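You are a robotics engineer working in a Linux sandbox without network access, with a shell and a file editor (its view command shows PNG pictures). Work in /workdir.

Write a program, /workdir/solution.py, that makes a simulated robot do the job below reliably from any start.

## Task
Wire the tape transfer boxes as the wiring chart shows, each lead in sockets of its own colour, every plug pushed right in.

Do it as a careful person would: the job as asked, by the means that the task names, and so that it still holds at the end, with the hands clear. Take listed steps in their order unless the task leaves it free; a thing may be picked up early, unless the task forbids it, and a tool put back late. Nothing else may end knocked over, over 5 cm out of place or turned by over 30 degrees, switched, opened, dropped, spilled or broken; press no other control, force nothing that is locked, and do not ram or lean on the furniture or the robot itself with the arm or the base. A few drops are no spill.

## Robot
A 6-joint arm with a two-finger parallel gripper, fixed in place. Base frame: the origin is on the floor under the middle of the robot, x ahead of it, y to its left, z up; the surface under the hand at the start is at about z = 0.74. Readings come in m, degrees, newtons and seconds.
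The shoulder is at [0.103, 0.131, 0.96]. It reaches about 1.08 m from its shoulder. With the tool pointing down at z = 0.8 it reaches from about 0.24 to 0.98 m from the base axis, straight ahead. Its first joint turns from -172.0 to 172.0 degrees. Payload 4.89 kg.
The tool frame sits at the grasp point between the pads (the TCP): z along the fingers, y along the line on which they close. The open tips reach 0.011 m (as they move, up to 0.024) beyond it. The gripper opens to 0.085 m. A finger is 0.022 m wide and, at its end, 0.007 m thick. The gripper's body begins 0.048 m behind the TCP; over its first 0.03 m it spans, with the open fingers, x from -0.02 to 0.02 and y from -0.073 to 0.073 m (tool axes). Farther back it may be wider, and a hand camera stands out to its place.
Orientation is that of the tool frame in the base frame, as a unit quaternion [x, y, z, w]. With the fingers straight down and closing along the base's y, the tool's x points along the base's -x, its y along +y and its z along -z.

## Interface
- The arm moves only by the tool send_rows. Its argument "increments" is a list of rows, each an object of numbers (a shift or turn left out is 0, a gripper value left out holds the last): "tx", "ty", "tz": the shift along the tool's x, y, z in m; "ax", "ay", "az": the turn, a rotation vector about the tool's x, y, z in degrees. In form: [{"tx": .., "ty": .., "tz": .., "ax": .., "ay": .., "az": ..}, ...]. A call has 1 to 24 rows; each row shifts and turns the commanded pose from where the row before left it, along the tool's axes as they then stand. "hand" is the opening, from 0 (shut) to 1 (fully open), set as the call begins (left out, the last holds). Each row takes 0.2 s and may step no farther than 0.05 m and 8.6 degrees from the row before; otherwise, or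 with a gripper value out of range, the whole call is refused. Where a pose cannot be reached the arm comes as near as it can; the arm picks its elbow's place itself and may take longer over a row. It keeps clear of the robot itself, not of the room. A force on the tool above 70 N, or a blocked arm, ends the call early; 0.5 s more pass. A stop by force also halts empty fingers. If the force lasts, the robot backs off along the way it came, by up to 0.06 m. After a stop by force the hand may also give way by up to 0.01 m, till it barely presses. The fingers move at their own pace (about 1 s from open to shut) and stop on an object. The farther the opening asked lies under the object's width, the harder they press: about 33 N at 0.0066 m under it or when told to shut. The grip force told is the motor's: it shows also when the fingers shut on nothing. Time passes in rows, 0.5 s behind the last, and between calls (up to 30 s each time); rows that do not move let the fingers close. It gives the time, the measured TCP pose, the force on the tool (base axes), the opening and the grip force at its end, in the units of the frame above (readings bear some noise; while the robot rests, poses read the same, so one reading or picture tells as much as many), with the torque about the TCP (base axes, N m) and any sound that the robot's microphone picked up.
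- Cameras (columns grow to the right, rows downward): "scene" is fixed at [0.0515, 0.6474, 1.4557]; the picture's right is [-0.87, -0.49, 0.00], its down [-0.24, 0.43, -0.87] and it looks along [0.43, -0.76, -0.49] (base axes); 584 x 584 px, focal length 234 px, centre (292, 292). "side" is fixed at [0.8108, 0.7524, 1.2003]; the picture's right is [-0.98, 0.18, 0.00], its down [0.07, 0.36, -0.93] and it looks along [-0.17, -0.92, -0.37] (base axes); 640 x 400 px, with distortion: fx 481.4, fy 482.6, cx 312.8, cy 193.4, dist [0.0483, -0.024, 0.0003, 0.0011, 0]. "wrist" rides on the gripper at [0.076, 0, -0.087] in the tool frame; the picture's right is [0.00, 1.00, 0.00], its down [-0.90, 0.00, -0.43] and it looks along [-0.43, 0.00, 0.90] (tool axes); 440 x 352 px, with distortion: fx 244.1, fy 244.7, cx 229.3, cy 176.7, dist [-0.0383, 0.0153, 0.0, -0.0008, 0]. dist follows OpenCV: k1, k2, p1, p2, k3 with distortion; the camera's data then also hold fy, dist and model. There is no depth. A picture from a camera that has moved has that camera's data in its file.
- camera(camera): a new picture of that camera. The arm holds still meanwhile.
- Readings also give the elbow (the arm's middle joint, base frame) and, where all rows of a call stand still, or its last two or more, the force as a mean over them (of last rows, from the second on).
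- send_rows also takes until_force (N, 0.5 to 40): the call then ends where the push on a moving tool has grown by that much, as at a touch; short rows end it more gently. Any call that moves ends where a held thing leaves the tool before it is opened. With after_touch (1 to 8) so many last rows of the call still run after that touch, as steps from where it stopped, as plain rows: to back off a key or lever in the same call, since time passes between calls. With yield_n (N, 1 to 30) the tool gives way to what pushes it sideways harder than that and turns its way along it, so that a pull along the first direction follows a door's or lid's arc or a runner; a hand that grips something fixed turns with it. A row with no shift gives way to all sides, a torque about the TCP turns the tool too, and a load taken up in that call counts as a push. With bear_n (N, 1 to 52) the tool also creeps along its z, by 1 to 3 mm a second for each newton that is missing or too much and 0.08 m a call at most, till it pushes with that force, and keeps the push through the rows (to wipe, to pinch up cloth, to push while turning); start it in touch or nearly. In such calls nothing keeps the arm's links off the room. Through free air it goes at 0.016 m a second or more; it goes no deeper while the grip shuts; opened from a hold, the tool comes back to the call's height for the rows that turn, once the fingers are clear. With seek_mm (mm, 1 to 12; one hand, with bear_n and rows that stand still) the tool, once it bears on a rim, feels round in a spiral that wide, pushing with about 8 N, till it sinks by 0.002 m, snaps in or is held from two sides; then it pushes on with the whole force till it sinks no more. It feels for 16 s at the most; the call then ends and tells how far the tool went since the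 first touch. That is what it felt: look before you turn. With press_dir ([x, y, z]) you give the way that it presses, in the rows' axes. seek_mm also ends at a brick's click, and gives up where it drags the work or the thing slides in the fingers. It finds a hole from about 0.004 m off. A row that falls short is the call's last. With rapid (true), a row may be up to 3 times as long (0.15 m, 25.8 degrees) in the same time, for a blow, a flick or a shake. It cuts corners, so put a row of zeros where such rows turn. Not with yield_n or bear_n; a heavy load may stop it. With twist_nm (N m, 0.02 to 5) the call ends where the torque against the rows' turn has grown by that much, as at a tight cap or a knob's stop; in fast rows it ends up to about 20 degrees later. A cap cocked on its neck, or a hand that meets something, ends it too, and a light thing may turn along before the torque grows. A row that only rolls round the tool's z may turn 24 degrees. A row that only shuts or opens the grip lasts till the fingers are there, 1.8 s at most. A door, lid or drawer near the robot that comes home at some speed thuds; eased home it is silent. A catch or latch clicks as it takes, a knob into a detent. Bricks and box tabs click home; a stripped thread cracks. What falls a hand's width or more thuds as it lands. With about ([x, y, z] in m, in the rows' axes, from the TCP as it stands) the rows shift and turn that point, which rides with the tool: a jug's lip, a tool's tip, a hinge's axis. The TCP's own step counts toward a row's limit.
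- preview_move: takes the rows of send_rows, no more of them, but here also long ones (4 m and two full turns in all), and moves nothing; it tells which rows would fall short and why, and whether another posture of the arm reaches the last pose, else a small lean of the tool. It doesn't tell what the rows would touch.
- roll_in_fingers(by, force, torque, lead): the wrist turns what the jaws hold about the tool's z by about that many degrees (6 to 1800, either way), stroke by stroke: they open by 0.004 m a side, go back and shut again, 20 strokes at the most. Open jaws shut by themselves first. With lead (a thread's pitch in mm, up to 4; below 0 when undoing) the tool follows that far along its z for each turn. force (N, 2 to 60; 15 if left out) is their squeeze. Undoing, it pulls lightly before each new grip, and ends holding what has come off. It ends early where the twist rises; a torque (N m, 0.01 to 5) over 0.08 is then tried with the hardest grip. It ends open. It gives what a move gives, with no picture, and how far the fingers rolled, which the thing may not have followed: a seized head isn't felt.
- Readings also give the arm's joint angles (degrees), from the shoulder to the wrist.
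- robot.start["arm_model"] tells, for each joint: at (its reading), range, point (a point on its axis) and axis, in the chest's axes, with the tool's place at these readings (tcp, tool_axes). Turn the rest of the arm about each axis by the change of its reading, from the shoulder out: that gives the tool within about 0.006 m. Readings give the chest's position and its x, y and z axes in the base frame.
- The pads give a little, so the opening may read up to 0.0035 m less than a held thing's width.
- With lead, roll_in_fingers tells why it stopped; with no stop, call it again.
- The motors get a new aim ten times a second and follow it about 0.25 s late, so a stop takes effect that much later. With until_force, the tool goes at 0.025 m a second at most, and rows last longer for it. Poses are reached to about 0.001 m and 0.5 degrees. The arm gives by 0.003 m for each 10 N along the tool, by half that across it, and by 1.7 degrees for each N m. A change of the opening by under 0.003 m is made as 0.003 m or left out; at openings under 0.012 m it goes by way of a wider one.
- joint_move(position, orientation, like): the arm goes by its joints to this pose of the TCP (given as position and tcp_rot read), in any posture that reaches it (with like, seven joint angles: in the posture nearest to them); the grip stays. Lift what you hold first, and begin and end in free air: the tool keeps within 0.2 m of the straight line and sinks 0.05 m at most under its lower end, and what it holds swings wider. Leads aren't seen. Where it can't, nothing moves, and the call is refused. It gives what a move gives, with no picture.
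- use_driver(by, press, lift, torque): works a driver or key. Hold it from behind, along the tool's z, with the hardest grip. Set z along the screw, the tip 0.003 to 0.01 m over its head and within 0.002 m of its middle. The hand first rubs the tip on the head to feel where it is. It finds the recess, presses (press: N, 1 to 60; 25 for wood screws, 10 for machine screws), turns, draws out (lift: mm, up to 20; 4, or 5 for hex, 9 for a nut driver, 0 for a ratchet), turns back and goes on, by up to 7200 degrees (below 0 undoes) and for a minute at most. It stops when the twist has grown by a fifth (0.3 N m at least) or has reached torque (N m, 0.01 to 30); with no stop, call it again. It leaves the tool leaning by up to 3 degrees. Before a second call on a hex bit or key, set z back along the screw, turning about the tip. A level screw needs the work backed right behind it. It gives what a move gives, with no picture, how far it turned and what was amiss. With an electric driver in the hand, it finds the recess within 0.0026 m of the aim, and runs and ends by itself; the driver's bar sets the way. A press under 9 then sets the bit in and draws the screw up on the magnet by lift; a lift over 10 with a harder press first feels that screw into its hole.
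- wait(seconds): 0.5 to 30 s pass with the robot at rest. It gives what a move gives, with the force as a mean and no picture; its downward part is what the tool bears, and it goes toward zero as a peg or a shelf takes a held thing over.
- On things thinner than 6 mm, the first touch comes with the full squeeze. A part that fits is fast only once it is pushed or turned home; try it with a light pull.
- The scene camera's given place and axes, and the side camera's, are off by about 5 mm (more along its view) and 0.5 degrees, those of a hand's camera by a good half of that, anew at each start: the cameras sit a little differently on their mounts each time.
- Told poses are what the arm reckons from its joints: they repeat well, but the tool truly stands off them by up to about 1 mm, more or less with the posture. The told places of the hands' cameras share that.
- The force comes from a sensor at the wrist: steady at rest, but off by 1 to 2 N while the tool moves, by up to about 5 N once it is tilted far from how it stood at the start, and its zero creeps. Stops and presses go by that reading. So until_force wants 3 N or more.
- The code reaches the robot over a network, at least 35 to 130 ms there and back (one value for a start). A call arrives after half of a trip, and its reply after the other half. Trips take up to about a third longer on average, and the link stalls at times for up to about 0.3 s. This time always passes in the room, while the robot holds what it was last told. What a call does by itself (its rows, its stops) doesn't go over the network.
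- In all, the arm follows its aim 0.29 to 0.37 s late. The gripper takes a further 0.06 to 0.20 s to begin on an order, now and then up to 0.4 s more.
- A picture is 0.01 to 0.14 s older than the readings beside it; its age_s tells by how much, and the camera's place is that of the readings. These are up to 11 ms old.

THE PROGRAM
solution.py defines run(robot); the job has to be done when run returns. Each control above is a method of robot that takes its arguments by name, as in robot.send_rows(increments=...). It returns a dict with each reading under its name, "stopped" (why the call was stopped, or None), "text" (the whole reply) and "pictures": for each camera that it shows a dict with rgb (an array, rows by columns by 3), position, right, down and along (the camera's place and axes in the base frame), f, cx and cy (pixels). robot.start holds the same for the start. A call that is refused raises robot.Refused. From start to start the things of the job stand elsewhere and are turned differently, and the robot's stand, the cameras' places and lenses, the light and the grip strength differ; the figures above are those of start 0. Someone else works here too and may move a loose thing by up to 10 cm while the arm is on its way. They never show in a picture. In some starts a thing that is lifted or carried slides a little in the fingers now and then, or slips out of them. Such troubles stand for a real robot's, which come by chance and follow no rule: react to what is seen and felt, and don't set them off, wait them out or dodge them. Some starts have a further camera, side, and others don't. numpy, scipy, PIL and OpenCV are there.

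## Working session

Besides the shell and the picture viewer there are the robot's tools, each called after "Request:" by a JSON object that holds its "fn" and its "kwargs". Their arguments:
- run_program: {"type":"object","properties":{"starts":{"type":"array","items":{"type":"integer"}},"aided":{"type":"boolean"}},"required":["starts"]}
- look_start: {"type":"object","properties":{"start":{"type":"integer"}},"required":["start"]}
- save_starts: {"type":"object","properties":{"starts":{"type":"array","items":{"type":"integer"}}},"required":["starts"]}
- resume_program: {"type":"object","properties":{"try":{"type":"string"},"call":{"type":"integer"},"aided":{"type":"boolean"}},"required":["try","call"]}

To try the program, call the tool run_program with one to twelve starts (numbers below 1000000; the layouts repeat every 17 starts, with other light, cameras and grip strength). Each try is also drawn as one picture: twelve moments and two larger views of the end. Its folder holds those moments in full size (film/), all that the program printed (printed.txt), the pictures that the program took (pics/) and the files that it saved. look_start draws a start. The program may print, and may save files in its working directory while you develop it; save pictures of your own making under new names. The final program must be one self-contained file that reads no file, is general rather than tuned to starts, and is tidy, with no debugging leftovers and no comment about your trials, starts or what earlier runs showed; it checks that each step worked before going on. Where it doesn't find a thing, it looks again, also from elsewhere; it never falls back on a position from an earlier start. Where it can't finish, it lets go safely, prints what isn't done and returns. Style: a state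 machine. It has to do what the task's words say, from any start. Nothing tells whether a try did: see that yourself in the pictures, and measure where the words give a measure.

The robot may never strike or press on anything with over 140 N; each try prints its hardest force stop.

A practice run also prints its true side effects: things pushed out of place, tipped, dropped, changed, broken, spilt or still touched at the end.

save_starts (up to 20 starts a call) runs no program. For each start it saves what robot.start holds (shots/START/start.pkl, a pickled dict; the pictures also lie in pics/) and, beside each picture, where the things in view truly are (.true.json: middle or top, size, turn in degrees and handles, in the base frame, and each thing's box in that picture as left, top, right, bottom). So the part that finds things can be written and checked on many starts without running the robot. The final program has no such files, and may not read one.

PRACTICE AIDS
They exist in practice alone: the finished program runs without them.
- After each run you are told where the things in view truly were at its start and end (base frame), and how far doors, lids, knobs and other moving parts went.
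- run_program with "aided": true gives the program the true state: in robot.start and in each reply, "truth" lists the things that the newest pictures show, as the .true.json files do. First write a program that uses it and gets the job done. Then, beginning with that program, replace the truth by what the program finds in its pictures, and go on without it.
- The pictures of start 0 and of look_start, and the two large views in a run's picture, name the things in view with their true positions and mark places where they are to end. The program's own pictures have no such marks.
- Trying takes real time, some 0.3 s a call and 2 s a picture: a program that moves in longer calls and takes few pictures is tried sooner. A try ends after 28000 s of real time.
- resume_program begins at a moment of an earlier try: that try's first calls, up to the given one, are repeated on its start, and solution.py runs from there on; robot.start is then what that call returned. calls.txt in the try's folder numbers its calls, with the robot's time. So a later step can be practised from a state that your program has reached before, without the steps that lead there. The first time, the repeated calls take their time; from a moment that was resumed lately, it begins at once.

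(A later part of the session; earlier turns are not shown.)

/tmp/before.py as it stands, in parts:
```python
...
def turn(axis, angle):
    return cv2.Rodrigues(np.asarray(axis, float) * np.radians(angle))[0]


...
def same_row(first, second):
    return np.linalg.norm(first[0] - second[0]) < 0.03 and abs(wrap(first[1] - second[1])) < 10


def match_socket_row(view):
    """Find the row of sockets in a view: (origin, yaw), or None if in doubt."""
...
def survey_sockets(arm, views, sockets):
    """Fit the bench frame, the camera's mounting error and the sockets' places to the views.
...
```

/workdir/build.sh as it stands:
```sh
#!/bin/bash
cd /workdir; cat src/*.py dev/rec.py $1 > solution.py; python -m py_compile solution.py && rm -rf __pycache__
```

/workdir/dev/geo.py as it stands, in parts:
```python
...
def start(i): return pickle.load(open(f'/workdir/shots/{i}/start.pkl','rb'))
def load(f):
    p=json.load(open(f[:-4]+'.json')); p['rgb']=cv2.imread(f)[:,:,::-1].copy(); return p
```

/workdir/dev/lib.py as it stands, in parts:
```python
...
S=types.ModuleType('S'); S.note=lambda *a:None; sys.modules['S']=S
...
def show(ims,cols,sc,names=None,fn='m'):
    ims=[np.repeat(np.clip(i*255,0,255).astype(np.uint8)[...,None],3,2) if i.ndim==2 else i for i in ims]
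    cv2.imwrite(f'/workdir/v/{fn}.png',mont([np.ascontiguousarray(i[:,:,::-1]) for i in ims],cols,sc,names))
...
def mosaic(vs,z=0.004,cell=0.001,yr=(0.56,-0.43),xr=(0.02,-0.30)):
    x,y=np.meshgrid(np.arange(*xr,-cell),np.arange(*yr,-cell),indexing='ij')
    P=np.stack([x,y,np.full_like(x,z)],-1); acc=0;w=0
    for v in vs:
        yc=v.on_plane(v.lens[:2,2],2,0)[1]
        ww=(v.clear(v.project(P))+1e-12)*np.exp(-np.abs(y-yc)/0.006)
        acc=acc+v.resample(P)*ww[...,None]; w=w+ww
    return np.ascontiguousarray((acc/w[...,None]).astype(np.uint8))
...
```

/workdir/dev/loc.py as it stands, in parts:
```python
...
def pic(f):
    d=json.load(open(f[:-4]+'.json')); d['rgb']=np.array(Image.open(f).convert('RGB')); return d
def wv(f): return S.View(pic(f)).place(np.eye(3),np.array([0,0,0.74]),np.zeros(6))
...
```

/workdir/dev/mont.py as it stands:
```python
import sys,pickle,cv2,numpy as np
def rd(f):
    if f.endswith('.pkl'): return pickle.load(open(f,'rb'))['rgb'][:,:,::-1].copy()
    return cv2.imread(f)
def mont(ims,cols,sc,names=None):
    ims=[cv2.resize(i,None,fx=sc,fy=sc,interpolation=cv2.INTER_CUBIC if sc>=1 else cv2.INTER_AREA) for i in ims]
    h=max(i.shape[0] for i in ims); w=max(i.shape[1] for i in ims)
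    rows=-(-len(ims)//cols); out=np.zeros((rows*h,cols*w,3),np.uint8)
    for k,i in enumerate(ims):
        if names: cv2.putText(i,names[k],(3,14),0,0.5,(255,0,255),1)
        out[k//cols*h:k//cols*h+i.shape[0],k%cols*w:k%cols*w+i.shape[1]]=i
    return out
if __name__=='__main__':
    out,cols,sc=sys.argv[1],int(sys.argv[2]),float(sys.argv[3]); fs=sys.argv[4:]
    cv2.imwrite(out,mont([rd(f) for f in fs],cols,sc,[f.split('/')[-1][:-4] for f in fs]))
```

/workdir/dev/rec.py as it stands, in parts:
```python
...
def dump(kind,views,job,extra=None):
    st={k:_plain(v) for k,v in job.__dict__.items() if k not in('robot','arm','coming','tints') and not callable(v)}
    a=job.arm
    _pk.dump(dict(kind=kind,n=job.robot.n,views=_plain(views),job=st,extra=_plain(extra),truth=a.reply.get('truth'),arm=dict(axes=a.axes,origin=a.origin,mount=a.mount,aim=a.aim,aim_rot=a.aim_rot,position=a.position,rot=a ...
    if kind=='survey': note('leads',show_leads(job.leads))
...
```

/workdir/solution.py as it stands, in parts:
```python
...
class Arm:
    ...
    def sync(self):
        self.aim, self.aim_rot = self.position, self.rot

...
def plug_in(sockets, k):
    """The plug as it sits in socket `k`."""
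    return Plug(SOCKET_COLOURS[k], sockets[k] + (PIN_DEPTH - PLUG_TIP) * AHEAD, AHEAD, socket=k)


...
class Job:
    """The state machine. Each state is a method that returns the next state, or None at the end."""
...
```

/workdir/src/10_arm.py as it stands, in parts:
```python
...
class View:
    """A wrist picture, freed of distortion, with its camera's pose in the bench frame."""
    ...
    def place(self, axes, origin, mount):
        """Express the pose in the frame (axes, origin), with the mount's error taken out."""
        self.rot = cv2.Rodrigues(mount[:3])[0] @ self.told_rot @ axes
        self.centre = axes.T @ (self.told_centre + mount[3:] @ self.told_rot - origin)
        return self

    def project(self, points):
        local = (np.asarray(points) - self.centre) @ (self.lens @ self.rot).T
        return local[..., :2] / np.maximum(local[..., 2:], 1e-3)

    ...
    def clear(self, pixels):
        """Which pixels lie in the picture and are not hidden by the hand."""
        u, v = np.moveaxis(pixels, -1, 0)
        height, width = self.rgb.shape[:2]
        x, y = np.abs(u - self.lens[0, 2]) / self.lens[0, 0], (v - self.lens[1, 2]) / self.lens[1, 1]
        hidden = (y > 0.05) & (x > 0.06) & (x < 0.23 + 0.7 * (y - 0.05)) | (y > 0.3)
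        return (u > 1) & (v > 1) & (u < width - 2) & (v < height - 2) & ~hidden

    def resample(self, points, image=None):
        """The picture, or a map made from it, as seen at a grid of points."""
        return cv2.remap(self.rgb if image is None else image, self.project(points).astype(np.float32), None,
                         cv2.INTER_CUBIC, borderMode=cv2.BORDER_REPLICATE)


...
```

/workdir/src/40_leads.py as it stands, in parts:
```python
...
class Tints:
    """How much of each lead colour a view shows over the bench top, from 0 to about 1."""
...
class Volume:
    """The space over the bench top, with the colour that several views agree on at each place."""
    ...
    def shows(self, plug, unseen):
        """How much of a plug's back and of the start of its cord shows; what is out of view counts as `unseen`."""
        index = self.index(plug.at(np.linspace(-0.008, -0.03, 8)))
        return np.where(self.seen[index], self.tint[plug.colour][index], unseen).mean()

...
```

Request:
{"fn": "run_program", "kwargs": {"starts": [102,105,107,109,111,113,114,115,117,118,120,125]}}

```text
start 102: the program ran to its end; ended at 2351 s after 1319 calls; force stops 0; side effects: none; picture: runs/035_start102/film.png
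truly, at the start (base frame, m): yellow lead middle [0.767, 0.162, 0.742]; yellow plug middle [0.895, 0.16, 0.746], turned -102.0 degrees; yellow plug middle [0.885, 0.113, 0.746], turned -102.0 degrees; white lead middle [0.597, 0.066, 0.743]; white plug middle [0.692, -0.023, 0.746], turned -141.0 degrees; white plug middle [0.641, -0.053, 0.746], turned -150.0 degrees; red lead middle [0.72, 0.042, 0.742]; red plug middle [0.833, -0.017, 0.746], turned -128.0 degrees; red plug middle [0.804, -0.054, 0.746], turned -128.0 degrees; yellow lead middle [0.645, -0.03, 0.742]; yellow plug middle [0.739, -0.117, 0.746], turned -142.0 degrees; yellow plug middle [0.701, -0.145, 0.746], turned -143.0 degrees; white lead middle [0.494, -0.166, 0.742]; white plug middle [0.589, -0.252, 0.746], turned -143.0 degrees; white plug middle [0.55, -0.281, 0.746], turned -143.0 degrees; red lead middle [0.588, -0.086, 0.742]
truly, at the end (base frame, m): yellow lead middle [0.844, 0.086, 0.759]; yellow plug middle [0.988, 0.064, 0.78], turned -135.0 degrees; yellow plug middle [0.867, -0.058, 0.78], turned -135.0 degrees; white lead middle [0.794, 0.022, 0.762]; white plug middle [0.957, 0.033, 0.78], turned -135.0 degrees; white plug middle [0.792, -0.133, 0.78], turned -135.0 degrees; red lead middle [0.767, -0.002, 0.759]; red plug middle [0.926, 0.001, 0.78], turned -135.0 degrees; red plug middle [0.761, -0.164, 0.78], turned -135.0 degrees; yellow lead middle [0.671, -0.104, 0.761]; yellow plug middle [0.836, -0.089, 0.78], turned -134.0 degrees; yellow plug middle [0.656, -0.269, 0.78], turned -135.0 degrees; white lead middle [0.589, -0.168, 0.76]; white plug middle [0.73, -0.195, 0.78], turned -135.0 degrees; white plug middle [0.624, -0.3, 0.78], turned -135.0 degrees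; red lead middle [0.575, -0.184, 0.759]
Done: all leads are plugged in as the chart shows.

start 105: the program ran to its end; ended at 1660 s after 834 calls; force stops 0; side effects: none; picture: runs/035_start105/film.png
truly, at the start (base frame, m): yellow lead middle [0.786, 0.23, 0.744]; yellow plug middle [0.911, 0.208, 0.746], turned -113.0 degrees; yellow plug middle [0.9, 0.177, 0.746], turned -102.0 degrees; white lead middle [0.685, 0.071, 0.744]; white plug middle [0.801, 0.02, 0.746], turned -124.0 degrees; white plug middle [0.775, -0.019, 0.746], turned -126.0 degrees; red lead middle [0.834, 0.144, 0.743]; red plug middle [0.946, 0.071, 0.746], turned -128.0 degrees; red plug middle [0.907, 0.048, 0.746], turned -130.0 degrees; yellow lead middle [0.639, 0.079, 0.745]; yellow plug middle [0.683, -0.034, 0.746], turned -167.0 degrees; yellow plug middle [0.642, -0.054, 0.746], turned -169.0 degrees; white lead middle [0.492, -0.213, 0.742]; white plug middle [0.613, -0.253, 0.746], turned -119.0 degrees; white plug middle [0.59, -0.295, 0.746], turned -119.0 degrees; red lead middle [0.619, -0.067, 0.742]
truly, at the end (base frame, m): yellow lead middle [0.866, 0.082, 0.759]; yellow plug middle [1.024, 0.099, 0.78], turned -134.0 degrees; yellow plug middle [0.902, -0.023, 0.78], turned -135.0 degrees; white lead middle [0.824, 0.013, 0.767]; white plug middle [0.992, 0.067, 0.78], turned -133.0 degrees; white plug middle [0.827, -0.098, 0.78], turned -134.0 degrees; red lead middle [0.829, 0.012, 0.772]; red plug middle [0.962, 0.037, 0.78], turned 45.0 degrees; red plug middle [0.796, -0.129, 0.78], turned 45.0 degrees; yellow lead middle [0.736, -0.088, 0.775]; yellow plug middle [0.691, -0.234, 0.78], turned -135.0 degrees; yellow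 plug middle [0.871, -0.054, 0.78], turned -134.0 degrees; white lead middle [0.65, -0.143, 0.776]; white plug middle [0.765, -0.16, 0.78], turned -136.0 degrees; white plug middle [0.659, -0.265, 0.78], turned -134.0 degrees; red lead middle [0.59, -0.173, 0.762]
Done: all leads are plugged in as the chart shows.

start 107: the program ran to its end; ended at 955 s after 508 calls; force stops 0; side effects: none; picture: runs/035_start107/film.png
truly, at the start (base frame, m): yellow lead middle [0.913, 0.046, 0.745]; yellow plug middle [1.041, 0.072, 0.746], turned -85.0 degrees; yellow plug middle [1.036, 0.026, 0.746], turned -93.0 degrees; white lead middle [0.777, 0.013, 0.742]; white plug middle [0.891, -0.043, 0.746], turned -129.0 degrees; white plug middle [0.862, -0.083, 0.746], turned -129.0 degrees; red lead middle [0.897, 0.088, 0.743]; red plug middle [0.985, -0.005, 0.747], turned -145.0 degrees; red plug middle [0.943, -0.031, 0.746], turned -144.0 degrees; yellow lead middle [0.754, 0.0, 0.745]; yellow plug middle [0.829, -0.112, 0.746], turned -151.0 degrees; yellow plug middle [0.786, -0.112, 0.746], turned -149.0 degrees; white lead middle [0.599, -0.206, 0.742]; white plug middle [0.67, -0.316, 0.746], turned -153.0 degrees; white plug middle [0.628, -0.325, 0.746], turned -156.0 degrees; red lead middle [0.716, -0.102, 0.742]
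truly, at the end (base frame, m): yellow lead middle [0.954, 0.051, 0.758]; yellow plug middle [1.095, 0.028, 0.78], turned -135.0 degrees; yellow plug middle [0.973, -0.093, 0.78], turned -135.0 degrees; white lead middle [0.899, -0.017, 0.761]; white plug middle [1.063, -0.003, 0.78], turned -134.0 degrees; white plug middle [0.898, -0.168, 0.78], turned -135.0 degrees; red lead middle [0.897, -0.042, 0.762]; red plug middle [1.032, -0.034, 0.78], turned -135.0 degrees; red plug middle [0.867, -0.199, 0.78], turned -136.0 degrees; yellow lead middle [0.776, -0.141, 0.761]; yellow plug middle [0.942, -0.125, 0.78], turned -135.0 degrees; yellow plug middle [0.762, -0.305, 0.78], turned -135.0 degrees; white lead middle [0.69, -0.209, 0.76]; white plug middle [0.836, -0.231, 0.78], turned -135.0 degrees; white plug middle [0.73, -0.336, 0.78], turned -135.0 degrees; red lead middle [0.673, -0.225, 0.76]
Done: all leads are plugged in as the chart shows.

start 109: the program ran to its end; ended at 1637 s after 818 calls; force stops 0; side effects: none; picture: runs/035_start109/film.png
truly, at the start (base frame, m): yellow lead middle [0.802, 0.281, 0.742]; yellow plug middle [0.926, 0.252, 0.746], turned -114.0 degrees; yellow plug middle [0.907, 0.208, 0.746], turned -114.0 degrees; white lead middle [0.714, 0.094, 0.742]; white plug middle [0.832, 0.045, 0.746], turned -123.0 degrees; white plug middle [0.805, 0.005, 0.746], turned -123.0 degrees; red lead middle [0.787, 0.162, 0.742]; red plug middle [0.907, 0.118, 0.746], turned -121.0 degrees; red plug middle [0.883, 0.077, 0.746], turned -121.0 degrees; yellow lead middle [0.616, 0.098, 0.742]; yellow plug middle [0.712, 0.004, 0.746], turned -139.0 degrees; yellow plug middle [0.665, -0.011, 0.746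], turned -143.0 degrees; white lead middle [0.466, -0.128, 0.744]; white plug middle [0.598, -0.128, 0.746], turned -98.0 degrees; white plug middle [0.58, -0.173, 0.746], turned -101.0 degrees; red lead middle [0.576, -0.017, 0.742]
truly, at the end (base frame, m): yellow lead middle [0.884, 0.196, 0.759]; yellow plug middle [1.024, 0.17, 0.78], turned -135.0 degrees; yellow plug middle [0.902, 0.048, 0.78], turned -135.0 degrees; white lead middle [0.829, 0.128, 0.761]; white plug middle [0.993, 0.138, 0.78], turned -134.0 degrees; white plug middle [0.827, -0.027, 0.78], turned -135.0 degrees; red lead middle [0.809, 0.109, 0.759]; red plug middle [0.962, 0.107, 0.78], turned -135.0 degrees; red plug middle [0.796, -0.058, 0.78], turned -136.0 degrees; yellow lead middle [0.706, 0.002, 0.761]; yellow plug middle [0.871, 0.017, 0.78], turned -134.0 degrees; yellow plug middle [0.691, -0.163, 0.78], turned -135.0 degrees; white lead middle [0.613, -0.13, 0.766]; white plug middle [0.765, -0.089, 0.78], turned -134.0 degrees; white plug middle [0.659, -0.195, 0.78], turned -134.0 degrees; red lead middle [0.596, -0.089, 0.757]
Done: all leads are plugged in as the chart shows.

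start 111: the program ran to its end; ended at 1147 s after 633 calls; force stops 0; side effects: none; picture: runs/035_start111/film.png
truly, at the start (base frame, m): yellow lead middle [0.874, 0.303, 0.742]; yellow plug middle [0.986, 0.242, 0.746], turned -129.0 degrees; yellow plug middle [0.956, 0.205, 0.746], turned -129.0 degrees; white lead middle [0.78, 0.168, 0.742]; white plug middle [0.845, 0.058, 0.746], turned -159.0 degrees; white plug middle [0.799, 0.041, 0.746], turned -161.0 degrees; red lead middle [0.795, 0.254, 0.743]; red plug middle [0.9, 0.172, 0.746], turned -134.0 degrees; red plug middle [0.857, 0.151, 0.746], turned -136.0 degrees; yellow lead middle [0.707, 0.078, 0.742]; yellow plug middle [0.777, -0.029, 0.746], turned -157.0 degrees; yellow plug middle [0.733, -0.047, 0.746], turned -157.0 degrees; white lead middle [0.52, -0.176, 0.742]; white plug middle [0.643, -0.209, 0.746], turned -113.0 degrees; white plug middle [0.621, -0.252, 0.746], turned -118.0 degrees; red lead middle [0.576, -0.023, 0.742]
truly, at the end (base frame, m): yellow lead middle [0.914, 0.157, 0.76]; yellow plug middle [1.058, 0.136, 0.779], turned -135.0 degrees; yellow plug middle [0.938, 0.013, 0.78], turned -135.0 degrees; white lead middle [0.866, 0.092, 0.759]; white plug middle [1.028, 0.103, 0.78], turned -134.0 degrees; white plug middle [0.863, -0.062, 0.78], turned -135.0 degrees; red lead middle [0.843, 0.074, 0.761]; red plug middle [0.997, 0.072, 0.78], turned -135.0 degrees; red plug middle [0.832, -0.093, 0.78], turned -135.0 degrees; yellow lead middle [0.741, -0.034, 0.759]; yellow plug middle [0.906, -0.018, 0.78], turned -135.0 degrees; yellow plug middle [0.726, -0.199, 0.78], turned -135.0 degrees; white lead middle [0.65, -0.16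, 0.769]; white plug middle [0.8, -0.125, 0.78], turned -134.0 degrees; white plug middle [0.695, -0.23, 0.78], turned -135.0 degrees; red lead middle [0.628, -0.214, 0.771]
Done: all leads are plugged in as the chart shows.

start 113: the program ran to its end; ended at 1219 s after 634 calls; force stops 0; side effects: none; picture: runs/035_start113/film.png
truly, at the start (base frame, m): yellow lead middle [0.825, 0.116, 0.741]; yellow plug middle [0.951, 0.097, 0.746], turned -109.0 degrees; yellow plug middle [0.935, 0.052, 0.746], turned -109.0 degrees; white lead middle [0.787, -0.099, 0.742]; white plug middle [0.896, -0.165, 0.746], turned -132.0 degrees; white plug middle [0.863, -0.201, 0.746], turned -132.0 degrees; red lead middle [0.825, -0.025, 0.742]; red plug middle [0.944, -0.072, 0.746], turned -123.0 degrees; red plug middle [0.918, -0.113, 0.746], turned -123.0 degrees; yellow lead middle [0.714, -0.159, 0.744]; yellow plug middle [0.828, -0.218, 0.746], turned -122.0 degrees; yellow plug middle [0.798, -0.253, 0.746], turned -129.0 degrees; white lead middle [0.632, -0.285, 0.742]; white plug middle [0.685, -0.401, 0.746], turned -166.0 degrees; white plug middle [0.638, -0.413, 0.746], turned -166.0 degrees; red lead middle [0.658, -0.154, 0.742]
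truly, at the end (base frame, m): yellow lead middle [0.949, -0.021, 0.761]; yellow plug middle [1.094, -0.043, 0.78], turned -135.0 degrees; yellow plug middle [0.973, -0.164, 0.78], turned -135.0 degrees; white lead middle [0.897, -0.085, 0.761]; white plug middle [1.063, -0.073, 0.78], turned -134.0 degrees; white plug middle [0.898, -0.239, 0.78], turned -135.0 degrees; red lead middle [0.879, -0.105, 0.76]; red plug middle [1.032, -0.105, 0.78], turned -135.0 degrees; red plug middle [0.867, -0.27, 0.78], turned -135.0 degrees; yellow lead middle [0.778, -0.209, 0.762]; yellow plug middle [0.942, -0.195, 0.78], turned -135.0 degrees; yellow plug middle [0.762, -0.375, 0.78], turned -135.0 degrees; white lead middle [0.689, -0.281, 0.762]; white plug middle [0.836, -0.301, 0.78], turned -135.0 degrees; white plug middle [0.73, -0.407, 0.78], turned -135.0 degrees; red lead middle [0.673, -0.296, 0.759]
Done: all leads are plugged in as the chart shows.

start 114: the program ran to its end; ended at 1361 s after 675 calls; force stops 0; side effects: none; picture: runs/035_start114/film.png
truly, at the start (base frame, m): yellow lead middle [0.632, 0.459, 0.742]; yellow plug middle [0.76, 0.466, 0.746], turned -97.0 degrees; yellow plug middle [0.754, 0.418, 0.746], turned -97.0 degrees; white lead middle [0.594, 0.261, 0.742]; white plug middle [0.715, 0.247, 0.746], turned -105.0 degrees; white plug middle [0.709, 0.198, 0.746], turned -110.0 degrees; red lead middle [0.618, 0.345, 0.742]; red plug middle [0.743, 0.374, 0.746], turned -87.0 degrees; red plug middle [0.744, 0.325, 0.746], turned -89.0 degrees; yellow lead middle [0.566, 0.105, 0.743]; yellow plug middle [0.695, 0.127, 0.746], turned -87.0 degrees; yellow plug middle [0.687, 0.086, 0.747], turned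 -85.0 degrees; white lead middle [0.601, -0.06, 0.742]; white plug middle [0.728, -0.057, 0.746], turned -99.0 degrees; white plug middle [0.721, -0.104, 0.746], turned -100.0 degrees; red lead middle [0.639, 0.04, 0.744]
truly, at the end (base frame, m): yellow lead middle [0.688, 0.348, 0.758]; yellow plug middle [0.804, 0.444, 0.78], turned -90.0 degrees; yellow plug middle [0.804, 0.272, 0.78], turned -90.0 degrees; white lead middle [0.697, 0.278, 0.76]; white plug middle [0.804, 0.4, 0.78], turned -89.0 degrees; white plug middle [0.804, 0.166, 0.78], turned -90.0 degrees; red lead middle [0.696, 0.251, 0.76]; red plug middle [0.804, 0.356, 0.78], turned -90.0 degrees; red plug middle [0.804, 0.122, 0.78], turned -90.0 degrees; yellow lead middle [0.698, 0.096, 0.763]; yellow plug middle [0.804, 0.228, 0.78], turned -90.0 degrees; yellow plug middle [0.804, -0.027, 0.78], turned -90.0 degrees; white lead middle [0.685, -0.001, 0.759]; white plug middle [0.804, 0.078, 0.78], turned -90.0 degrees; white plug middle [0.804, -0.071, 0.78], turned -90.0 degrees; red lead middle [0.686, -0.022, 0.76]
Done: all leads are plugged in as the chart shows.

start 115: the program ran to its end; ended at 1218 s after 629 calls; force stops 0; side effects: none; picture: runs/035_start115/film.png
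truly, at the start (base frame, m): yellow lead middle [0.792, 0.097, 0.74]; yellow plug middle [0.893, 0.019, 0.746], turned -139.0 degrees; yellow plug middle [0.857, -0.013, 0.746], turned -139.0 degrees; white lead middle [0.672, -0.118, 0.742]; white plug middle [0.785, -0.177, 0.746], turned -129.0 degrees; white plug middle [0.755, -0.215, 0.746], turned -129.0 degrees; red lead middle [0.794, -0.12, 0.742]; red plug middle [0.897, -0.196, 0.746], turned -137.0 degrees; red plug middle [0.862, -0.229, 0.746], turned -137.0 degrees; yellow lead middle [0.656, -0.204, 0.742]; yellow plug middle [0.759, -0.279, 0.746], turned -137.0 degrees; yellow plug middle [0.724, -0.312, 0.746], turned -137.0 degrees; white lead middle [0.505, -0.397, 0.742]; white plug middle [0.612, -0.465, 0.746], turned -133.0 degrees; white plug middle [0.58, -0.5, 0.746], turned -134.0 degrees; red lead middle [0.59, -0.286, 0.742]
truly, at the end (base frame, m): yellow lead middle [0.878, -0.092, 0.76]; yellow plug middle [1.024, -0.113, 0.78], turned -135.0 degrees; yellow plug middle [0.902, -0.235, 0.78], turned -135.0 degrees; white lead middle [0.827, -0.156, 0.761]; white plug middle [0.993, -0.145, 0.78], turned -135.0 degrees; white plug middle [0.827, -0.31, 0.78], turned -135.0 degrees; red lead middle [0.808, -0.176, 0.761]; red plug middle [0.962, -0.176, 0.78], turned -135.0 degrees; red plug middle [0.796, -0.341, 0.78], turned -135.0 degrees; yellow lead middle [0.706, -0.281, 0.763]; yellow plug middle [0.871, -0.266, 0.78], turned -135.0 degrees; yellow plug middle [0.691, -0.446, 0.78], turned -135.0 degrees; white lead middle [0.622, -0.346, 0.761]; white plug middle [0.765, -0.372, 0.78], turned -135.0 degrees; white plug middle [0.66, -0.477, 0.78], turned -135.0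 degrees; red lead middle [0.606, -0.365, 0.759]
Done: all leads are plugged in as the chart shows.

start 117: the program ran to its end; ended at 1095 s after 581 calls; force stops 0; side effects: none; picture: runs/035_start117/film.png
truly, at the start (base frame, m): yellow lead middle [0.802, 0.145, 0.742]; yellow plug middle [0.898, 0.061, 0.746], turned -142.0 degrees; yellow plug middle [0.86, 0.032, 0.746], turned -142.0 degrees; white lead middle [0.578, -0.012, 0.742]; white plug middle [0.677, -0.092, 0.746], turned -140.0 degrees; white plug middle [0.641, -0.123, 0.746], turned -140.0 degrees; red lead middle [0.718, 0.083, 0.742]; red plug middle [0.823, 0.011, 0.746], turned -135.0 degrees; red plug middle [0.789, -0.023, 0.746], turned -135.0 degrees; yellow lead middle [0.614, -0.152, 0.743]; yellow plug middle [0.735, -0.188, 0.746], turned -117.0 degrees; yellow plug middle [0.716, -0.231, 0.746], turned -124.0 degrees; white lead middle [0.486, -0.247, 0.742]; white plug middle [0.576, -0.338, 0.746], turned -146.0 degrees; white plug middle [0.536, -0.365, 0.746], turned -146.0 degrees; red lead middle [0.581, -0.181, 0.745]
truly, at the end (base frame, m): yellow lead middle [0.845, 0.015, 0.76]; yellow plug middle [0.988, -0.007, 0.78], turned -135.0 degrees; yellow plug middle [0.867, -0.129, 0.78], turned -135.0 degrees; white lead middle [0.791, -0.05, 0.762]; white plug middle [0.957, -0.038, 0.78], turned -134.0 degrees; white plug middle [0.792, -0.204, 0.78], turned -135.0 degrees; red lead middle [0.772, -0.072, 0.76]; red plug middle [0.926, -0.07, 0.78], turned -135.0 degrees; red plug middle [0.761, -0.235, 0.78], turned -135.0 degrees; yellow lead middle [0.676, -0.201, 0.767]; yellow plug middle [0.836, -0.16, 0.78], turned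 -135.0 degrees; yellow plug middle [0.655, -0.34, 0.78], turned -135.0 degrees; white lead middle [0.603, -0.225, 0.768]; white plug middle [0.73, -0.266, 0.78], turned -135.0 degrees; white plug middle [0.624, -0.371, 0.78], turned -135.0 degrees; red lead middle [0.622, -0.263, 0.769]
Done: all leads are plugged in as the chart shows.

start 118: the program ran to its end; ended at 1302 s after 656 calls; force stops 0; side effects: none; picture: runs/035_start118/film.png
truly, at the start (base frame, m): yellow lead middle [0.795, 0.206, 0.742]; yellow plug middle [0.858, 0.095, 0.746], turned -161.0 degrees; yellow plug middle [0.813, 0.079, 0.746], turned -161.0 degrees; white lead middle [0.592, -0.008, 0.742]; white plug middle [0.684, -0.1, 0.746], turned -142.0 degrees; white plug middle [0.642, -0.123, 0.746], turned -146.0 degrees; red lead middle [0.819, 0.022, 0.742]; red plug middle [0.939, -0.028, 0.746], turned -128.0 degrees; red plug middle [0.909, -0.066, 0.746], turned -128.0 degrees; yellow lead middle [0.649, -0.107, 0.745]; yellow plug middle [0.761, -0.163, 0.746], turned -125.0 degrees; yellow plug middle [0.733, -0.203, 0.746], turned -125.0 degrees; white lead middle [0.492, -0.274, 0.742]; white plug middle [0.6, -0.341, 0.746], turned -133.0 degrees; white plug middle [0.568, -0.376, 0.746], turned -133.0 degrees; red lead middle [0.566, -0.132, 0.742]
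truly, at the end (base frame, m): yellow lead middle [0.826, -0.022, 0.762]; yellow plug middle [0.988, -0.007, 0.78], turned -134.0 degrees; yellow plug middle [0.867, -0.129, 0.78], turned -135.0 degrees; white lead middle [0.783, -0.079, 0.773]; white plug middle [0.957, -0.039, 0.78], turned -134.0 degrees; white plug middle [0.792, -0.204, 0.78], turned -135.0 degrees; red lead middle [0.78, -0.068, 0.762]; red plug middle [0.926, -0.069, 0.78], turned -135.0 degrees; red plug middle [0.761, -0.235, 0.78], turned -136.0 degrees; yellow lead middle [0.7, -0.164, 0.768]; yellow plug middle [0.836, -0.16, 0.78], turned -135.0 degrees; yellow plug middle [0.655, -0.34, 0.78], turned -135.0 degrees; white lead middle [0.583, -0.244, 0.761]; white plug middle [0.73, -0.266, 0.78], turned -135.0 degrees; white plug middle [0.624, -0.371, 0.78], turned -135.0 degrees; red lead middle [0.567, -0.261, 0.76]
Done: all leads are plugged in as the chart shows.

start 120: the program ran to its end; ended at 1388 s after 707 calls; force stops 0; side effects: none; picture: runs/035_start120/film.png
truly, at the start (base frame, m): yellow lead middle [0.949, 0.242, 0.739]; yellow plug middle [1.017, 0.134, 0.746], turned -160.0 degrees; yellow plug middle [0.972, 0.117, 0.746], turned -160.0 degrees; white lead middle [0.754, 0.063, 0.742]; white plug middle [0.844, -0.026, 0.746], turned -146.0 degrees; white plug middle [0.804, -0.054, 0.746], turned -146.0 degrees; red lead middle [0.857, 0.077, 0.742]; red plug middle [0.978, 0.036, 0.746], turned -120.0 degrees; red plug middle [0.954, -0.006, 0.746], turned -120.0 degrees; yellow lead middle [0.635, 0.024, 0.742]; yellow plug middle [0.726, -0.066, 0.746], turned -145.0 degrees; yellow plug middle [0.686, -0.093, 0.746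], turned -146.0 degrees; white lead middle [0.532, -0.18, 0.743]; white plug middle [0.633, -0.258, 0.746], turned -138.0 degrees; white plug middle [0.596, -0.289, 0.746], turned -139.0 degrees; red lead middle [0.595, -0.17, 0.743]
truly, at the end (base frame, m): yellow lead middle [0.896, 0.044, 0.762]; yellow plug middle [1.059, 0.063, 0.78], turned -134.0 degrees; yellow plug middle [0.938, -0.058, 0.78], turned -135.0 degrees; white lead middle [0.866, 0.026, 0.761]; white plug middle [1.028, 0.033, 0.78], turned -134.0 degrees; white plug middle [0.863, -0.133, 0.78], turned -135.0 degrees; red lead middle [0.849, 0.003, 0.761]; red plug middle [0.997, 0.001, 0.78], turned -135.0 degrees; red plug middle [0.832, -0.164, 0.78], turned -136.0 degrees; yellow lead middle [0.738, -0.107, 0.76]; yellow plug middle [0.906, -0.089, 0.78], turned -134.0 degrees; yellow plug middle [0.726, -0.269, 0.78], turned -135.0 degrees; white lead middle [0.657, -0.175, 0.761]; white plug middle [0.8, -0.195, 0.78], turned -135.0 degrees; white plug middle [0.695, -0.3, 0.78], turned -135.0 degrees; red lead middle [0.633, -0.196, 0.758]
Done: all leads are plugged in as the chart shows.

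start 125: the program ran to its end; ended at 1214 s after 651 calls; force stops 0; side effects: none; picture: runs/035_start125/film.png
truly, at the start (base frame, m): yellow lead middle [0.879, 0.198, 0.742]; yellow plug middle [0.989, 0.134, 0.746], turned -131.0 degrees; yellow plug middle [0.958, 0.097, 0.746], turned -131.0 degrees; white lead middle [0.752, 0.158, 0.746]; white plug middle [0.816, 0.061, 0.746], turned 41.0 degrees; white plug middle [0.773, 0.031, 0.747], turned 5.0 degrees; red lead middle [0.783, 0.078, 0.742]; red plug middle [0.905, 0.045, 0.746], turned -119.0 degrees; red plug middle [0.886, 0.0, 0.746], turned -112.0 degrees; yellow lead middle [0.639, 0.008, 0.742]; yellow plug middle [0.756, -0.042, 0.746], turned -124.0 degrees; yellow plug middle [0.729, -0.082, 0.746], turned -124.0 degrees; white lead middle [0.564, -0.158, 0.742]; white plug middle [0.648, -0.254, 0.746], turned -150.0 degrees; white plug middle [0.606, -0.278, 0.746], turned -150.0 degrees; red lead middle [0.575, -0.039, 0.742]
truly, at the end (base frame, m): yellow lead middle [0.879, 0.121, 0.76]; yellow plug middle [1.024, 0.099, 0.78], turned -135.0 degrees; yellow plug middle [0.902, -0.023, 0.78], turned -135.0 degrees; white lead middle [0.836, 0.044, 0.767]; white plug middle [0.993, 0.068, 0.78], turned 46.0 degrees; white plug middle [0.827, -0.098, 0.78], turned 45.0 degrees; red lead middle [0.813, 0.036, 0.761]; red plug middle [0.962, 0.037, 0.78], turned -135.0 degrees; red plug middle [0.796, -0.129, 0.78], turned -135.0 degrees; yellow lead middle [0.695, -0.108, 0.768]; yellow plug middle [0.871, -0.054, 0.78], turned -134.0 degrees; yellow plug middle [0.691, -0.234, 0.78], turned -134.0 degrees; white lead middle [0.626, -0.13, 0.759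]; white plug middle [0.765, -0.16, 0.78], turned -135.0 degrees; white plug middle [0.66, -0.265, 0.78], turned -135.0 degrees; red lead middle [0.615, -0.15, 0.762]
Done: all leads are plugged in as the chart shows.
```

```bash
cd /workdir/dev; cat lib.py loc.py | head -90; ls ../runs/035_start102 ../runs/035_start102/pics | head -20
```

```text
import sys,glob,pickle,types,cv2,numpy as np,os,time
sys.path.insert(0,'/workdir/dev')
from mont import mont
np.set_printoptions(precision=3,suppress=True,linewidth=170)
S=types.ModuleType('S'); S.note=lambda *a:None; sys.modules['S']=S
exec(compile(''.join(open(f).read() for f in sorted(glob.glob('/workdir/src/*.py'))),'S','exec'),S.__dict__)
def views(run):
    V,axes,origin=pickle.load(open(f'/workdir/runs/{run}/views.pkl','rb')); out={}
    for k,d in V.items():
        v=S.View(dict(rgb=d['rgb'],f=d['focal'][0],fy=d['focal'][1],cx=d['principal'][0],cy=d['principal'][1],dist=d['dist'],position=d['told_centre'],right=d['told_rot'][0],down=d['told_rot'][1],along=d['told_rot'][2]))
        v.rot,v.centre=d['rot'],d['centre']; out[k]=v
    return out,axes,origin
def log(run):
    out=[]
    with open(f'/workdir/runs/{run}/log.pkl','rb') as f:
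        while True:
            try: out.append(pickle.load(f))
            except Exception: return out
def show(ims,cols,sc,names=None,fn='m'):
    ims=[np.repeat(np.clip(i*255,0,255).astype(np.uint8)[...,None],3,2) if i.ndim==2 else i for i in ims]
    cv2.imwrite(f'/workdir/v/{fn}.png',mont([np.ascontiguousarray(i[:,:,::-1]) for i in ims],cols,sc,names))
def _obj(o):
    if isinstance(o,dict):
        d={k:_obj(v) for k,v in o.items() if k!='_'}
        if '_' in o:
            c=getattr(S,o['_']); x=c.__new__(c); x.__dict__.update(d); return x
        return d
    if isinstance(o,list): return [_obj(v) for v in o]
    return o
def show_leads(L): return ' | '.join(f'{l.colour[0]} c{l.cost:.0f}'+(f' m{l.margin:.0f}' if l.margin<1e3 else '')+' '+' '.join(f'#{p.socket}' if p.socket is not None else f'{p.centre[1]*1000:.0f}/{p.score:.2f}' for p in l.plugs) for l in L)
def dumps(run,kind=None,idx=None):
    out=[]
    with open(f'/workdir/runs/{run}/dump.pkl','rb') as f:
        while True:
            try: d=pickle.load(f)
            except Exception: return out
            if kind is None or d['kind'] in kind.split(','): out.append(_obj(d) if idx is None or len(out) in idx else None)
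def mosaic(vs,z=0.004,cell=0.001,yr=(0.56,-0.43),xr=(0.02,-0.30)):
    x,y=np.meshgrid(np.arange(*xr,-cell),np.arange(*yr,-cell),indexing='ij')
    P=np.stack([x,y,np.full_like(x,z)],-1); acc=0;w=0
    for v in vs:
        yc=v.on_plane(v.lens[:2,2],2,0)[1]
        ww=(v.clear(v.project(P))+1e-12)*np.exp(-np.abs(y-yc)/0.006)
        acc=acc+v.resample(P)*ww[...,None]; w=w+ww
    return np.ascontiguousarray((acc/w[...,None]).astype(np.uint8))
def px(p): return np.rint(np.stack([(0.56-p[...,1])*1000,(0.02-p[...,0])*1000],-1)).astype(np.int32)
def draw(vs,leads,cords=True):
    im=mosaic(vs)
    for k,l in enumerate(leads):
        if cords: cv2.polylines(im,[px(l.cord)],False,[(255,0,255),(0,120,0),(0,160,255)][k%3],1)
        for q in l.plugs:
            if q.socket is None: cv2.arrowedLine(im,*map(tuple,px(q.at(np.array([-0.013,0.028]))).tolist()),(0,0,255),1)
    return im
from lib import *
import json
from PIL import Image
def pic(f):
    d=json.load(open(f[:-4]+'.json')); d['rgb']=np.array(Image.open(f).convert('RGB')); return d
def wv(f): return S.View(pic(f)).place(np.eye(3),np.array([0,0,0.74]),np.zeros(6))
if __name__=='__main__':
    ims=[]
    for f in sorted(glob.glob(f'/workdir/runs/{sys.argv[1]}/pics/*wrist.png'))[:9]:
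        v=wv(f); p,c=S.round_spots(v); im=v.rgb.copy()
        for q,k in zip(v.project(np.c_[p,np.full(len(p),0.04)]),c): cv2.circle(im,tuple(int(x) for x in q),7,{'yellow':(255,255,0),'red':(255,0,0),'white':(0,255,255)}[k],1)
        ims.append(im); print(f[-13:],len(p),S.match_socket_row(v))
    show(ims,3,1)
../runs/035_start102:
calls.txt
film
film.png
pics
printed.txt
solution.py

../runs/035_start102/pics:
000_scene.json
000_scene.png
000_side.json
000_side.png
000_wrist.json
000_wrist.png
002_wrist.json
002_wrist.png
004_wrist.json
004_wrist.png
007_wrist.json
```

```bash
cd /workdir/dev && cat > fin2.py <<'E'
from loc import *
import collections
# fin2.py NNN [from to]: verify final-file runs from their pictures alone
class A:
    def __init__(s): s.axes,s.origin,s.mount=np.eye(3),np.array([0,0,0.74]),np.zeros(6)
    def set_frame(s,a,o): s.axes,s.origin=a,o
def frame(run):
    fs=sorted(glob.glob(f'/workdir/runs/{run}/pics/*wrist.png'),key=lambda f:int(f.split('/')[-1].split('_')[0]))[1:]
    a=A(); rows=[]
    for i,f in enumerate(fs):
        row=S.match_socket_row(wv(f))
        if row and any(S.same_row(row,o) for o in rows): break
        rows+=[row] if row else []
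    a.set_frame(S.turn(S.UP,row[1]),np.r_[row[0],0.74])
    vs=[S.View(pic(f)).place(a.axes,a.origin,a.mount) for f in fs[i+1:i+7]]
    so=np.c_[np.zeros(16),S.SOCKET_Y,np.full(16,0.04)]
    for _ in range(2): so,n=S.survey_sockets(a,vs,so)
    return a,so,fs
if __name__=='__main__':
    ims=[];names=[]
    for r in sorted(glob.glob(f'/workdir/runs/{sys.argv[1]}*'))[slice(*map(int,sys.argv[2:])) if sys.argv[2:] else slice(None)]:
        run=r.split('/')[-1]; a,so,fs=frame(run)
        vs=[S.View(pic(f)).place(a.axes,a.origin,a.mount) for f in fs[-32:]]
        vs=[v for v in vs if v.centre[2]>0.385][-5:]
        im=mosaic(vs,0.018,0.001,(0.53,-0.36),(0.0,-0.24)); c=0.0005; row=[]; ds=[]
        for k,s in enumerate(so):
            x,y=np.meshgrid(np.arange(-0.008,-0.048,-c),s[1]+np.arange(0.0135,-0.0135,-c)[:54],indexing='ij'); P=np.stack([x,y,np.full_like(x,0.04)],-1)
            v=max(vs,key=lambda v:v.clear(v.project(P)).mean()-abs(v.centre[1]-s[1]))
            p=v.resample(P); q=p.astype(float); col=np.median(q[20:30,20:34].reshape(-1,3),0)
            w=(np.linalg.norm(q-col,axis=2)<0.5*np.linalg.norm(col-np.median(q[50:,[0,1,2,-3,-2,-1]].reshape(-1,3),0))).sum(1)*0.5
            w=np.convolve(w,np.ones(3)/3,'same'); i=np.argmax(w[28:56]-w[34:62])+31; ds.append(8+i*0.5)
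            p[int(0.0195/c),:10]=(0,255,0); p[int(0.0295/c),:10]=(255,0,0); row.append(p)
        row=np.hstack(row); row=np.pad(row,((0,0),(0,im.shape[1]-row.shape[1]),(0,0)))
        ims.append(np.vstack([row,im])); names.append(run[9:]); print(run,np.array(ds)-np.median(ds))
    show(ims,2,1,names)
E
python fin2.py 035 6 12; cp ../v/m.png ../v/m2.png; python fin2.py 035 0 6
```

```text
035_start114 [ 0.   1.  -1.  -0.5 -0.5  0.5 -0.5  0.  -0.5  0.5 -0.5 -0.5  1.   0.5  1.5  1. ]
035_start115 [ 3.25  2.75 -0.25 -0.25  0.75  0.25 -1.25 -0.75 -0.25  0.25  0.25 -1.25 -0.25 -0.25  0.25  1.75]
035_start117 [ 0.   1.5 -0.5 -0.5 -1.   1.5 -0.5  0.  -0.5  0.5  1.5  0.   0.   0.5  1.  -1. ]
035_start118 [ 0.75  1.75 -1.25 -0.75 -0.75  1.75 -1.25  0.25 -1.75 -0.75 -0.25 -1.25  2.75  0.75  1.75  1.25]
035_start120 [ 0.5  1.5 -0.5 -1.  -0.5 -0.5 -1.   0.   0.  -1.   0.5 -0.5  0.   0.   1.5  1. ]
035_start125 [ 0.5  1.  -1.5  0.   0.5 -0.5 -1.5 -0.5 -1.5  0.  -0.5 -2.   0.5  2.   0.5  2. ]
035_start102 [ 0.   0.5 -1.   0.5  0.5  0.5  7.  -0.5 -1.  -1.   1.  -0.5 -1.   0.   0.5  0. ]
035_start105 [-0.25  0.25 -1.25 -0.75 -0.75  0.75 -1.25  1.25 -1.75 -0.75  1.25 -1.75  0.25  0.25  0.25  1.25]
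035_start107 [ 0.5  1.5 -1.5  0.  -0.5  0.5 -1.   1.  -1.   0.5  0.  -1.  -0.5  0.   1.5  1.5]
035_start109 [ 1.   0.5 -1.  -1.  -0.5  0.5 -1.5  0.  -1.   0.   0.  -1.   0.5  2.   0.5  0.5]
035_start111 [ 2.5  2.5 -0.5 -1.   0.   0.  -0.5  2.  -0.5  2.   2.5  0.   0.   0.   1.   1. ]
035_start113 [ 0.5  1.5 -1.   0.  -0.5  0.  -1.   0.  -0.5  0.   1.5 -0.5  0.5  0.5  2.5  0.5]
```

View /workdir/v/m.png

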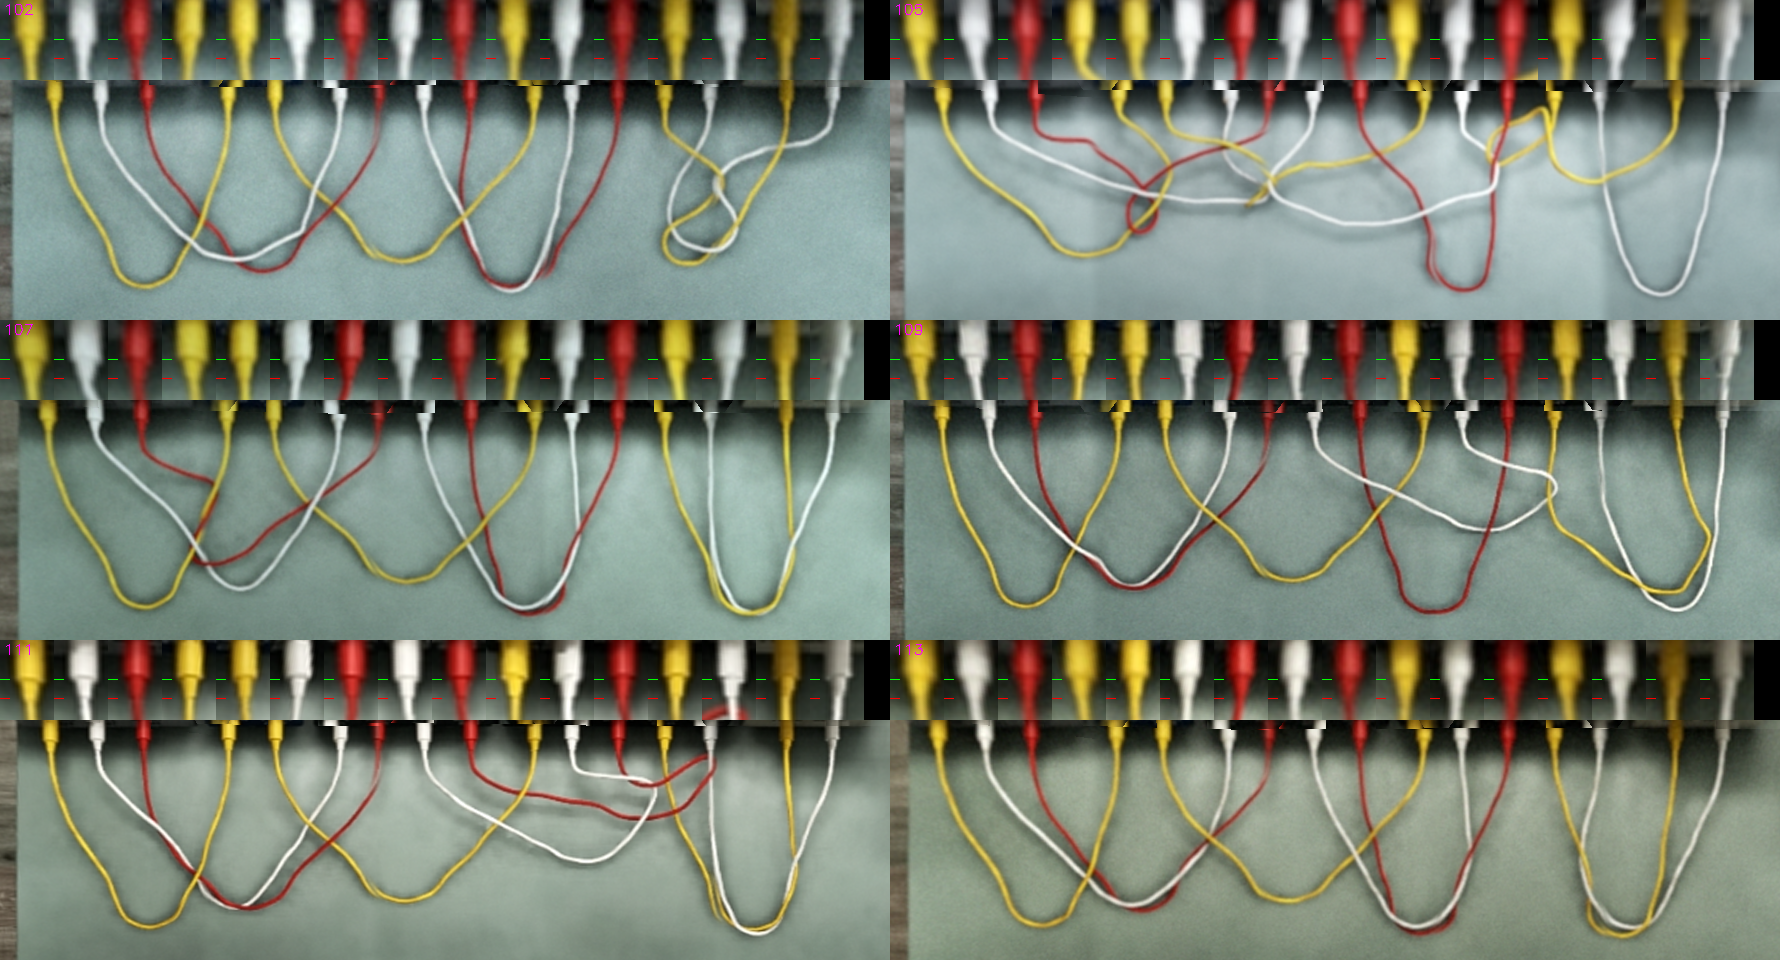

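```bash
cd /workdir && cp solution.py /tmp/final_035.py && cat > dev/probe.sh <<'X'
#!/bin/bash
# probe.sh run sockets : build a program that presses seated plugs at the end of a final-file run
cd /workdir/dev; python - <<F
from fin2 import *
a,so,fs=frame('$1'); pickle.dump((a.axes,a.origin,a.mount,so),open('/workdir/dev/probe.pkl','wb'))
F
cd /workdir; cat > /tmp/r.py <<F
def _run(robot):
    with open('/workdir/runs/033_start77/log.pkl','rb') as f: st=_pk.load(f)[2]
    robot.start.setdefault('arm_model',st['arm_model'])
    job=Job(robot); a=job.arm; a.axes,a.origin,a.mount,job.sockets=_pk.load(open('/workdir/dev/probe.pkl','rb')); a.sync()
    job.seated={k:plug_in(job.sockets,k) for k in range(16)}; job.unsure=set($2); job.locate=job.press; job.survey=lambda: None
    job.run()
    print(''.join(l[:75].rstrip()+'\n' for l in open('log.txt') if l.startswith(('  pressed','  contact')) or ' home ' in l))
F
./build.sh /tmp/r.py
X
chmod +x dev/probe.sh; dev/probe.sh 035_start111 "[0,1,3]"; python - <<'E'
import glob,json,numpy as np
L=[l.split() for l in open('/workdir/runs/035_start111/calls.txt')]
# bursts of send_rows between cameras
out=[];n=0
for l in L:
    if l[-1]=='camera':
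        if n>2: out.append(f'{first}:{n}')
        n=0
    else:
        if n==0: first=l[0]
        n+=1
print(' '.join(out))
E
```

```text
39:13 65:14 92:11 116:11 140:11 164:14 191:15 219:13 245:14 272:13 298:14 325:23 361:11 385:14 412:11 436:14 463:13 489:14 516:13 542:14 585:11 609:15
```

Request:
{"fn": "resume_program", "kwargs": {"try": "035_start111", "call": 633}}

```text
start 111: the program ran to its end; ended at 1198 s after 27 calls; force stops 0; side effects: none; picture: runs/036_start111/film.png
truly, at the start (base frame, m): yellow lead middle [0.874, 0.303, 0.742]; yellow plug middle [0.986, 0.242, 0.746], turned -129.0 degrees; yellow plug middle [0.956, 0.205, 0.746], turned -129.0 degrees; white lead middle [0.78, 0.168, 0.742]; white plug middle [0.845, 0.058, 0.746], turned -159.0 degrees; white plug middle [0.799, 0.041, 0.746], turned -161.0 degrees; red lead middle [0.795, 0.254, 0.743]; red plug middle [0.9, 0.172, 0.746], turned -134.0 degrees; red plug middle [0.857, 0.151, 0.746], turned -136.0 degrees; yellow lead middle [0.707, 0.078, 0.742]; yellow plug middle [0.777, -0.029, 0.746], turned -157.0 degrees; yellow plug middle [0.733, -0.047, 0.746], turned -157.0 degrees; white lead middle [0.52, -0.176, 0.742]; white plug middle [0.643, -0.209, 0.746], turned -113.0 degrees; white plug middle [0.621, -0.252, 0.746], turned -118.0 degrees; red lead middle [0.576, -0.023, 0.742]
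truly, at the end (base frame, m): yellow lead middle [0.914, 0.157, 0.76]; yellow plug middle [1.058, 0.135, 0.78], turned -135.0 degrees; yellow plug middle [0.937, 0.013, 0.78], turned -134.0 degrees; white lead middle [0.866, 0.091, 0.759]; white plug middle [1.028, 0.103, 0.78], turned -135.0 degrees; white plug middle [0.863, -0.062, 0.78], turned -135.0 degrees; red lead middle [0.843, 0.073, 0.76]; red plug middle [0.997, 0.072, 0.78], turned -135.0 degrees; red plug middle [0.832, -0.093, 0.78], turned -135.0 degrees; yellow lead middle [0.741, -0.034, 0.759]; yellow plug middle [0.906, -0.018, 0.78], turned -135.0 degrees; yellow plug middle [0.726, -0.199, 0.78], turned -135.0 degrees; white lead middle [0.65, -0.16, 0.769]; white plug middle [0.8, -0.125, 0.78], turned -134.0 degrees; white plug middle [0.695, -0.23, 0.78], turned -135.0 degrees; red lead middle [0.628, -0.214, 0.771]
  contact [-29.41   0.26   0.42] F [ 0.07 -1.63  0.8 ] open 8.4 stopped in
  pressed [-28.31   1.75  -0.12] F [-39.79  -9.63   5.8 ] open 9.7 None {}
press 0 home True snap False
  contact [-27.89   0.66  -0.12] F [ 0.   -0.71  0.9 ] open 8.8 stopped in
  pressed [-27.     1.54  -1.22] F [-38.59  -7.86   4.4 ] open 9.7 None {}
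press 1 home True snap False
  contact [-28.15   0.22  -0.5 ] F [-0.28  0.42  0.8 ] open 8 stopped in ro
  pressed [-27.08   0.77  -0.92] F [-40.58  -5.89   5.9 ] open 8.4 None {}
press 3 home True snap False
```

```bash
cd /workdir/dev && python - <<'E'
from fin2 import *
a,so,fs=frame('035_start111')
num=lambda f:int(f.split('/')[-1].split('_')[0])
L=[l.split() for l in open('/workdir/runs/035_start111/calls.txt')]
prev=set()
for first,n in [tuple(map(int,x.split(':'))) for x in '39:13 65:14 92:11 116:11 140:11 164:14 191:15 219:13 245:14 272:13 298:14 325:23 361:11 385:14 412:11 436:14 463:13 489:14 516:13 542:14 585:11 609:15'.split()]:
    vs=[S.View(pic(f)).place(a.axes,a.origin,a.mount) for f in fs if num(f)>first][:5]
    vol=S.Volume([S.Tints(v) for v in vs]); now={k for k in range(16) if vol.shows(S.plug_in(so,k),0)>0.5}
    print(first,n,now-prev,end=' | '); prev|=now
print(); print([(l[0],l[1]) for l in L[324:349]])
E
```

```text
39 13 {8} | 65 14 set() | 92 11 {9} | 116 11 set() | 140 11 set() | 164 14 set() | 191 15 {4} | 219 13 {6} | 245 14 {2} | 272 13 {1} | 298 14 set() | 325 23 {5} | 361 11 {0, 3} | 385 14 set() | 412 11 set() | 436 14 {11} | 463 13 set() | 489 14 {7} | 516 13 {10} | 542 14 {12} | 585 11 {14, 15} | 609 15 set() | 
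[('325', '610.5'), ('326', '613.4'), ('327', '615.0'), ('328', '615.8'), ('329', '617.3'), ('330', '622.8'), ('331', '628.2'), ('332', '630.5'), ('333', '639.9'), ('334', '642.0'), ('335', '643.4'), ('336', '644.9'), ('337', '647.9'), ('338', '649.1'), ('339', '651.4'), ('340', '652.7'), ('341', '655.1'), ('342', '657.4'), ('343', '659.2'), ('344', '660.1'), ('345', '661.1'), ('346', '664.5'), ('347', '666.3'), ('348', '666.4'), ('349', '667.7')]
```

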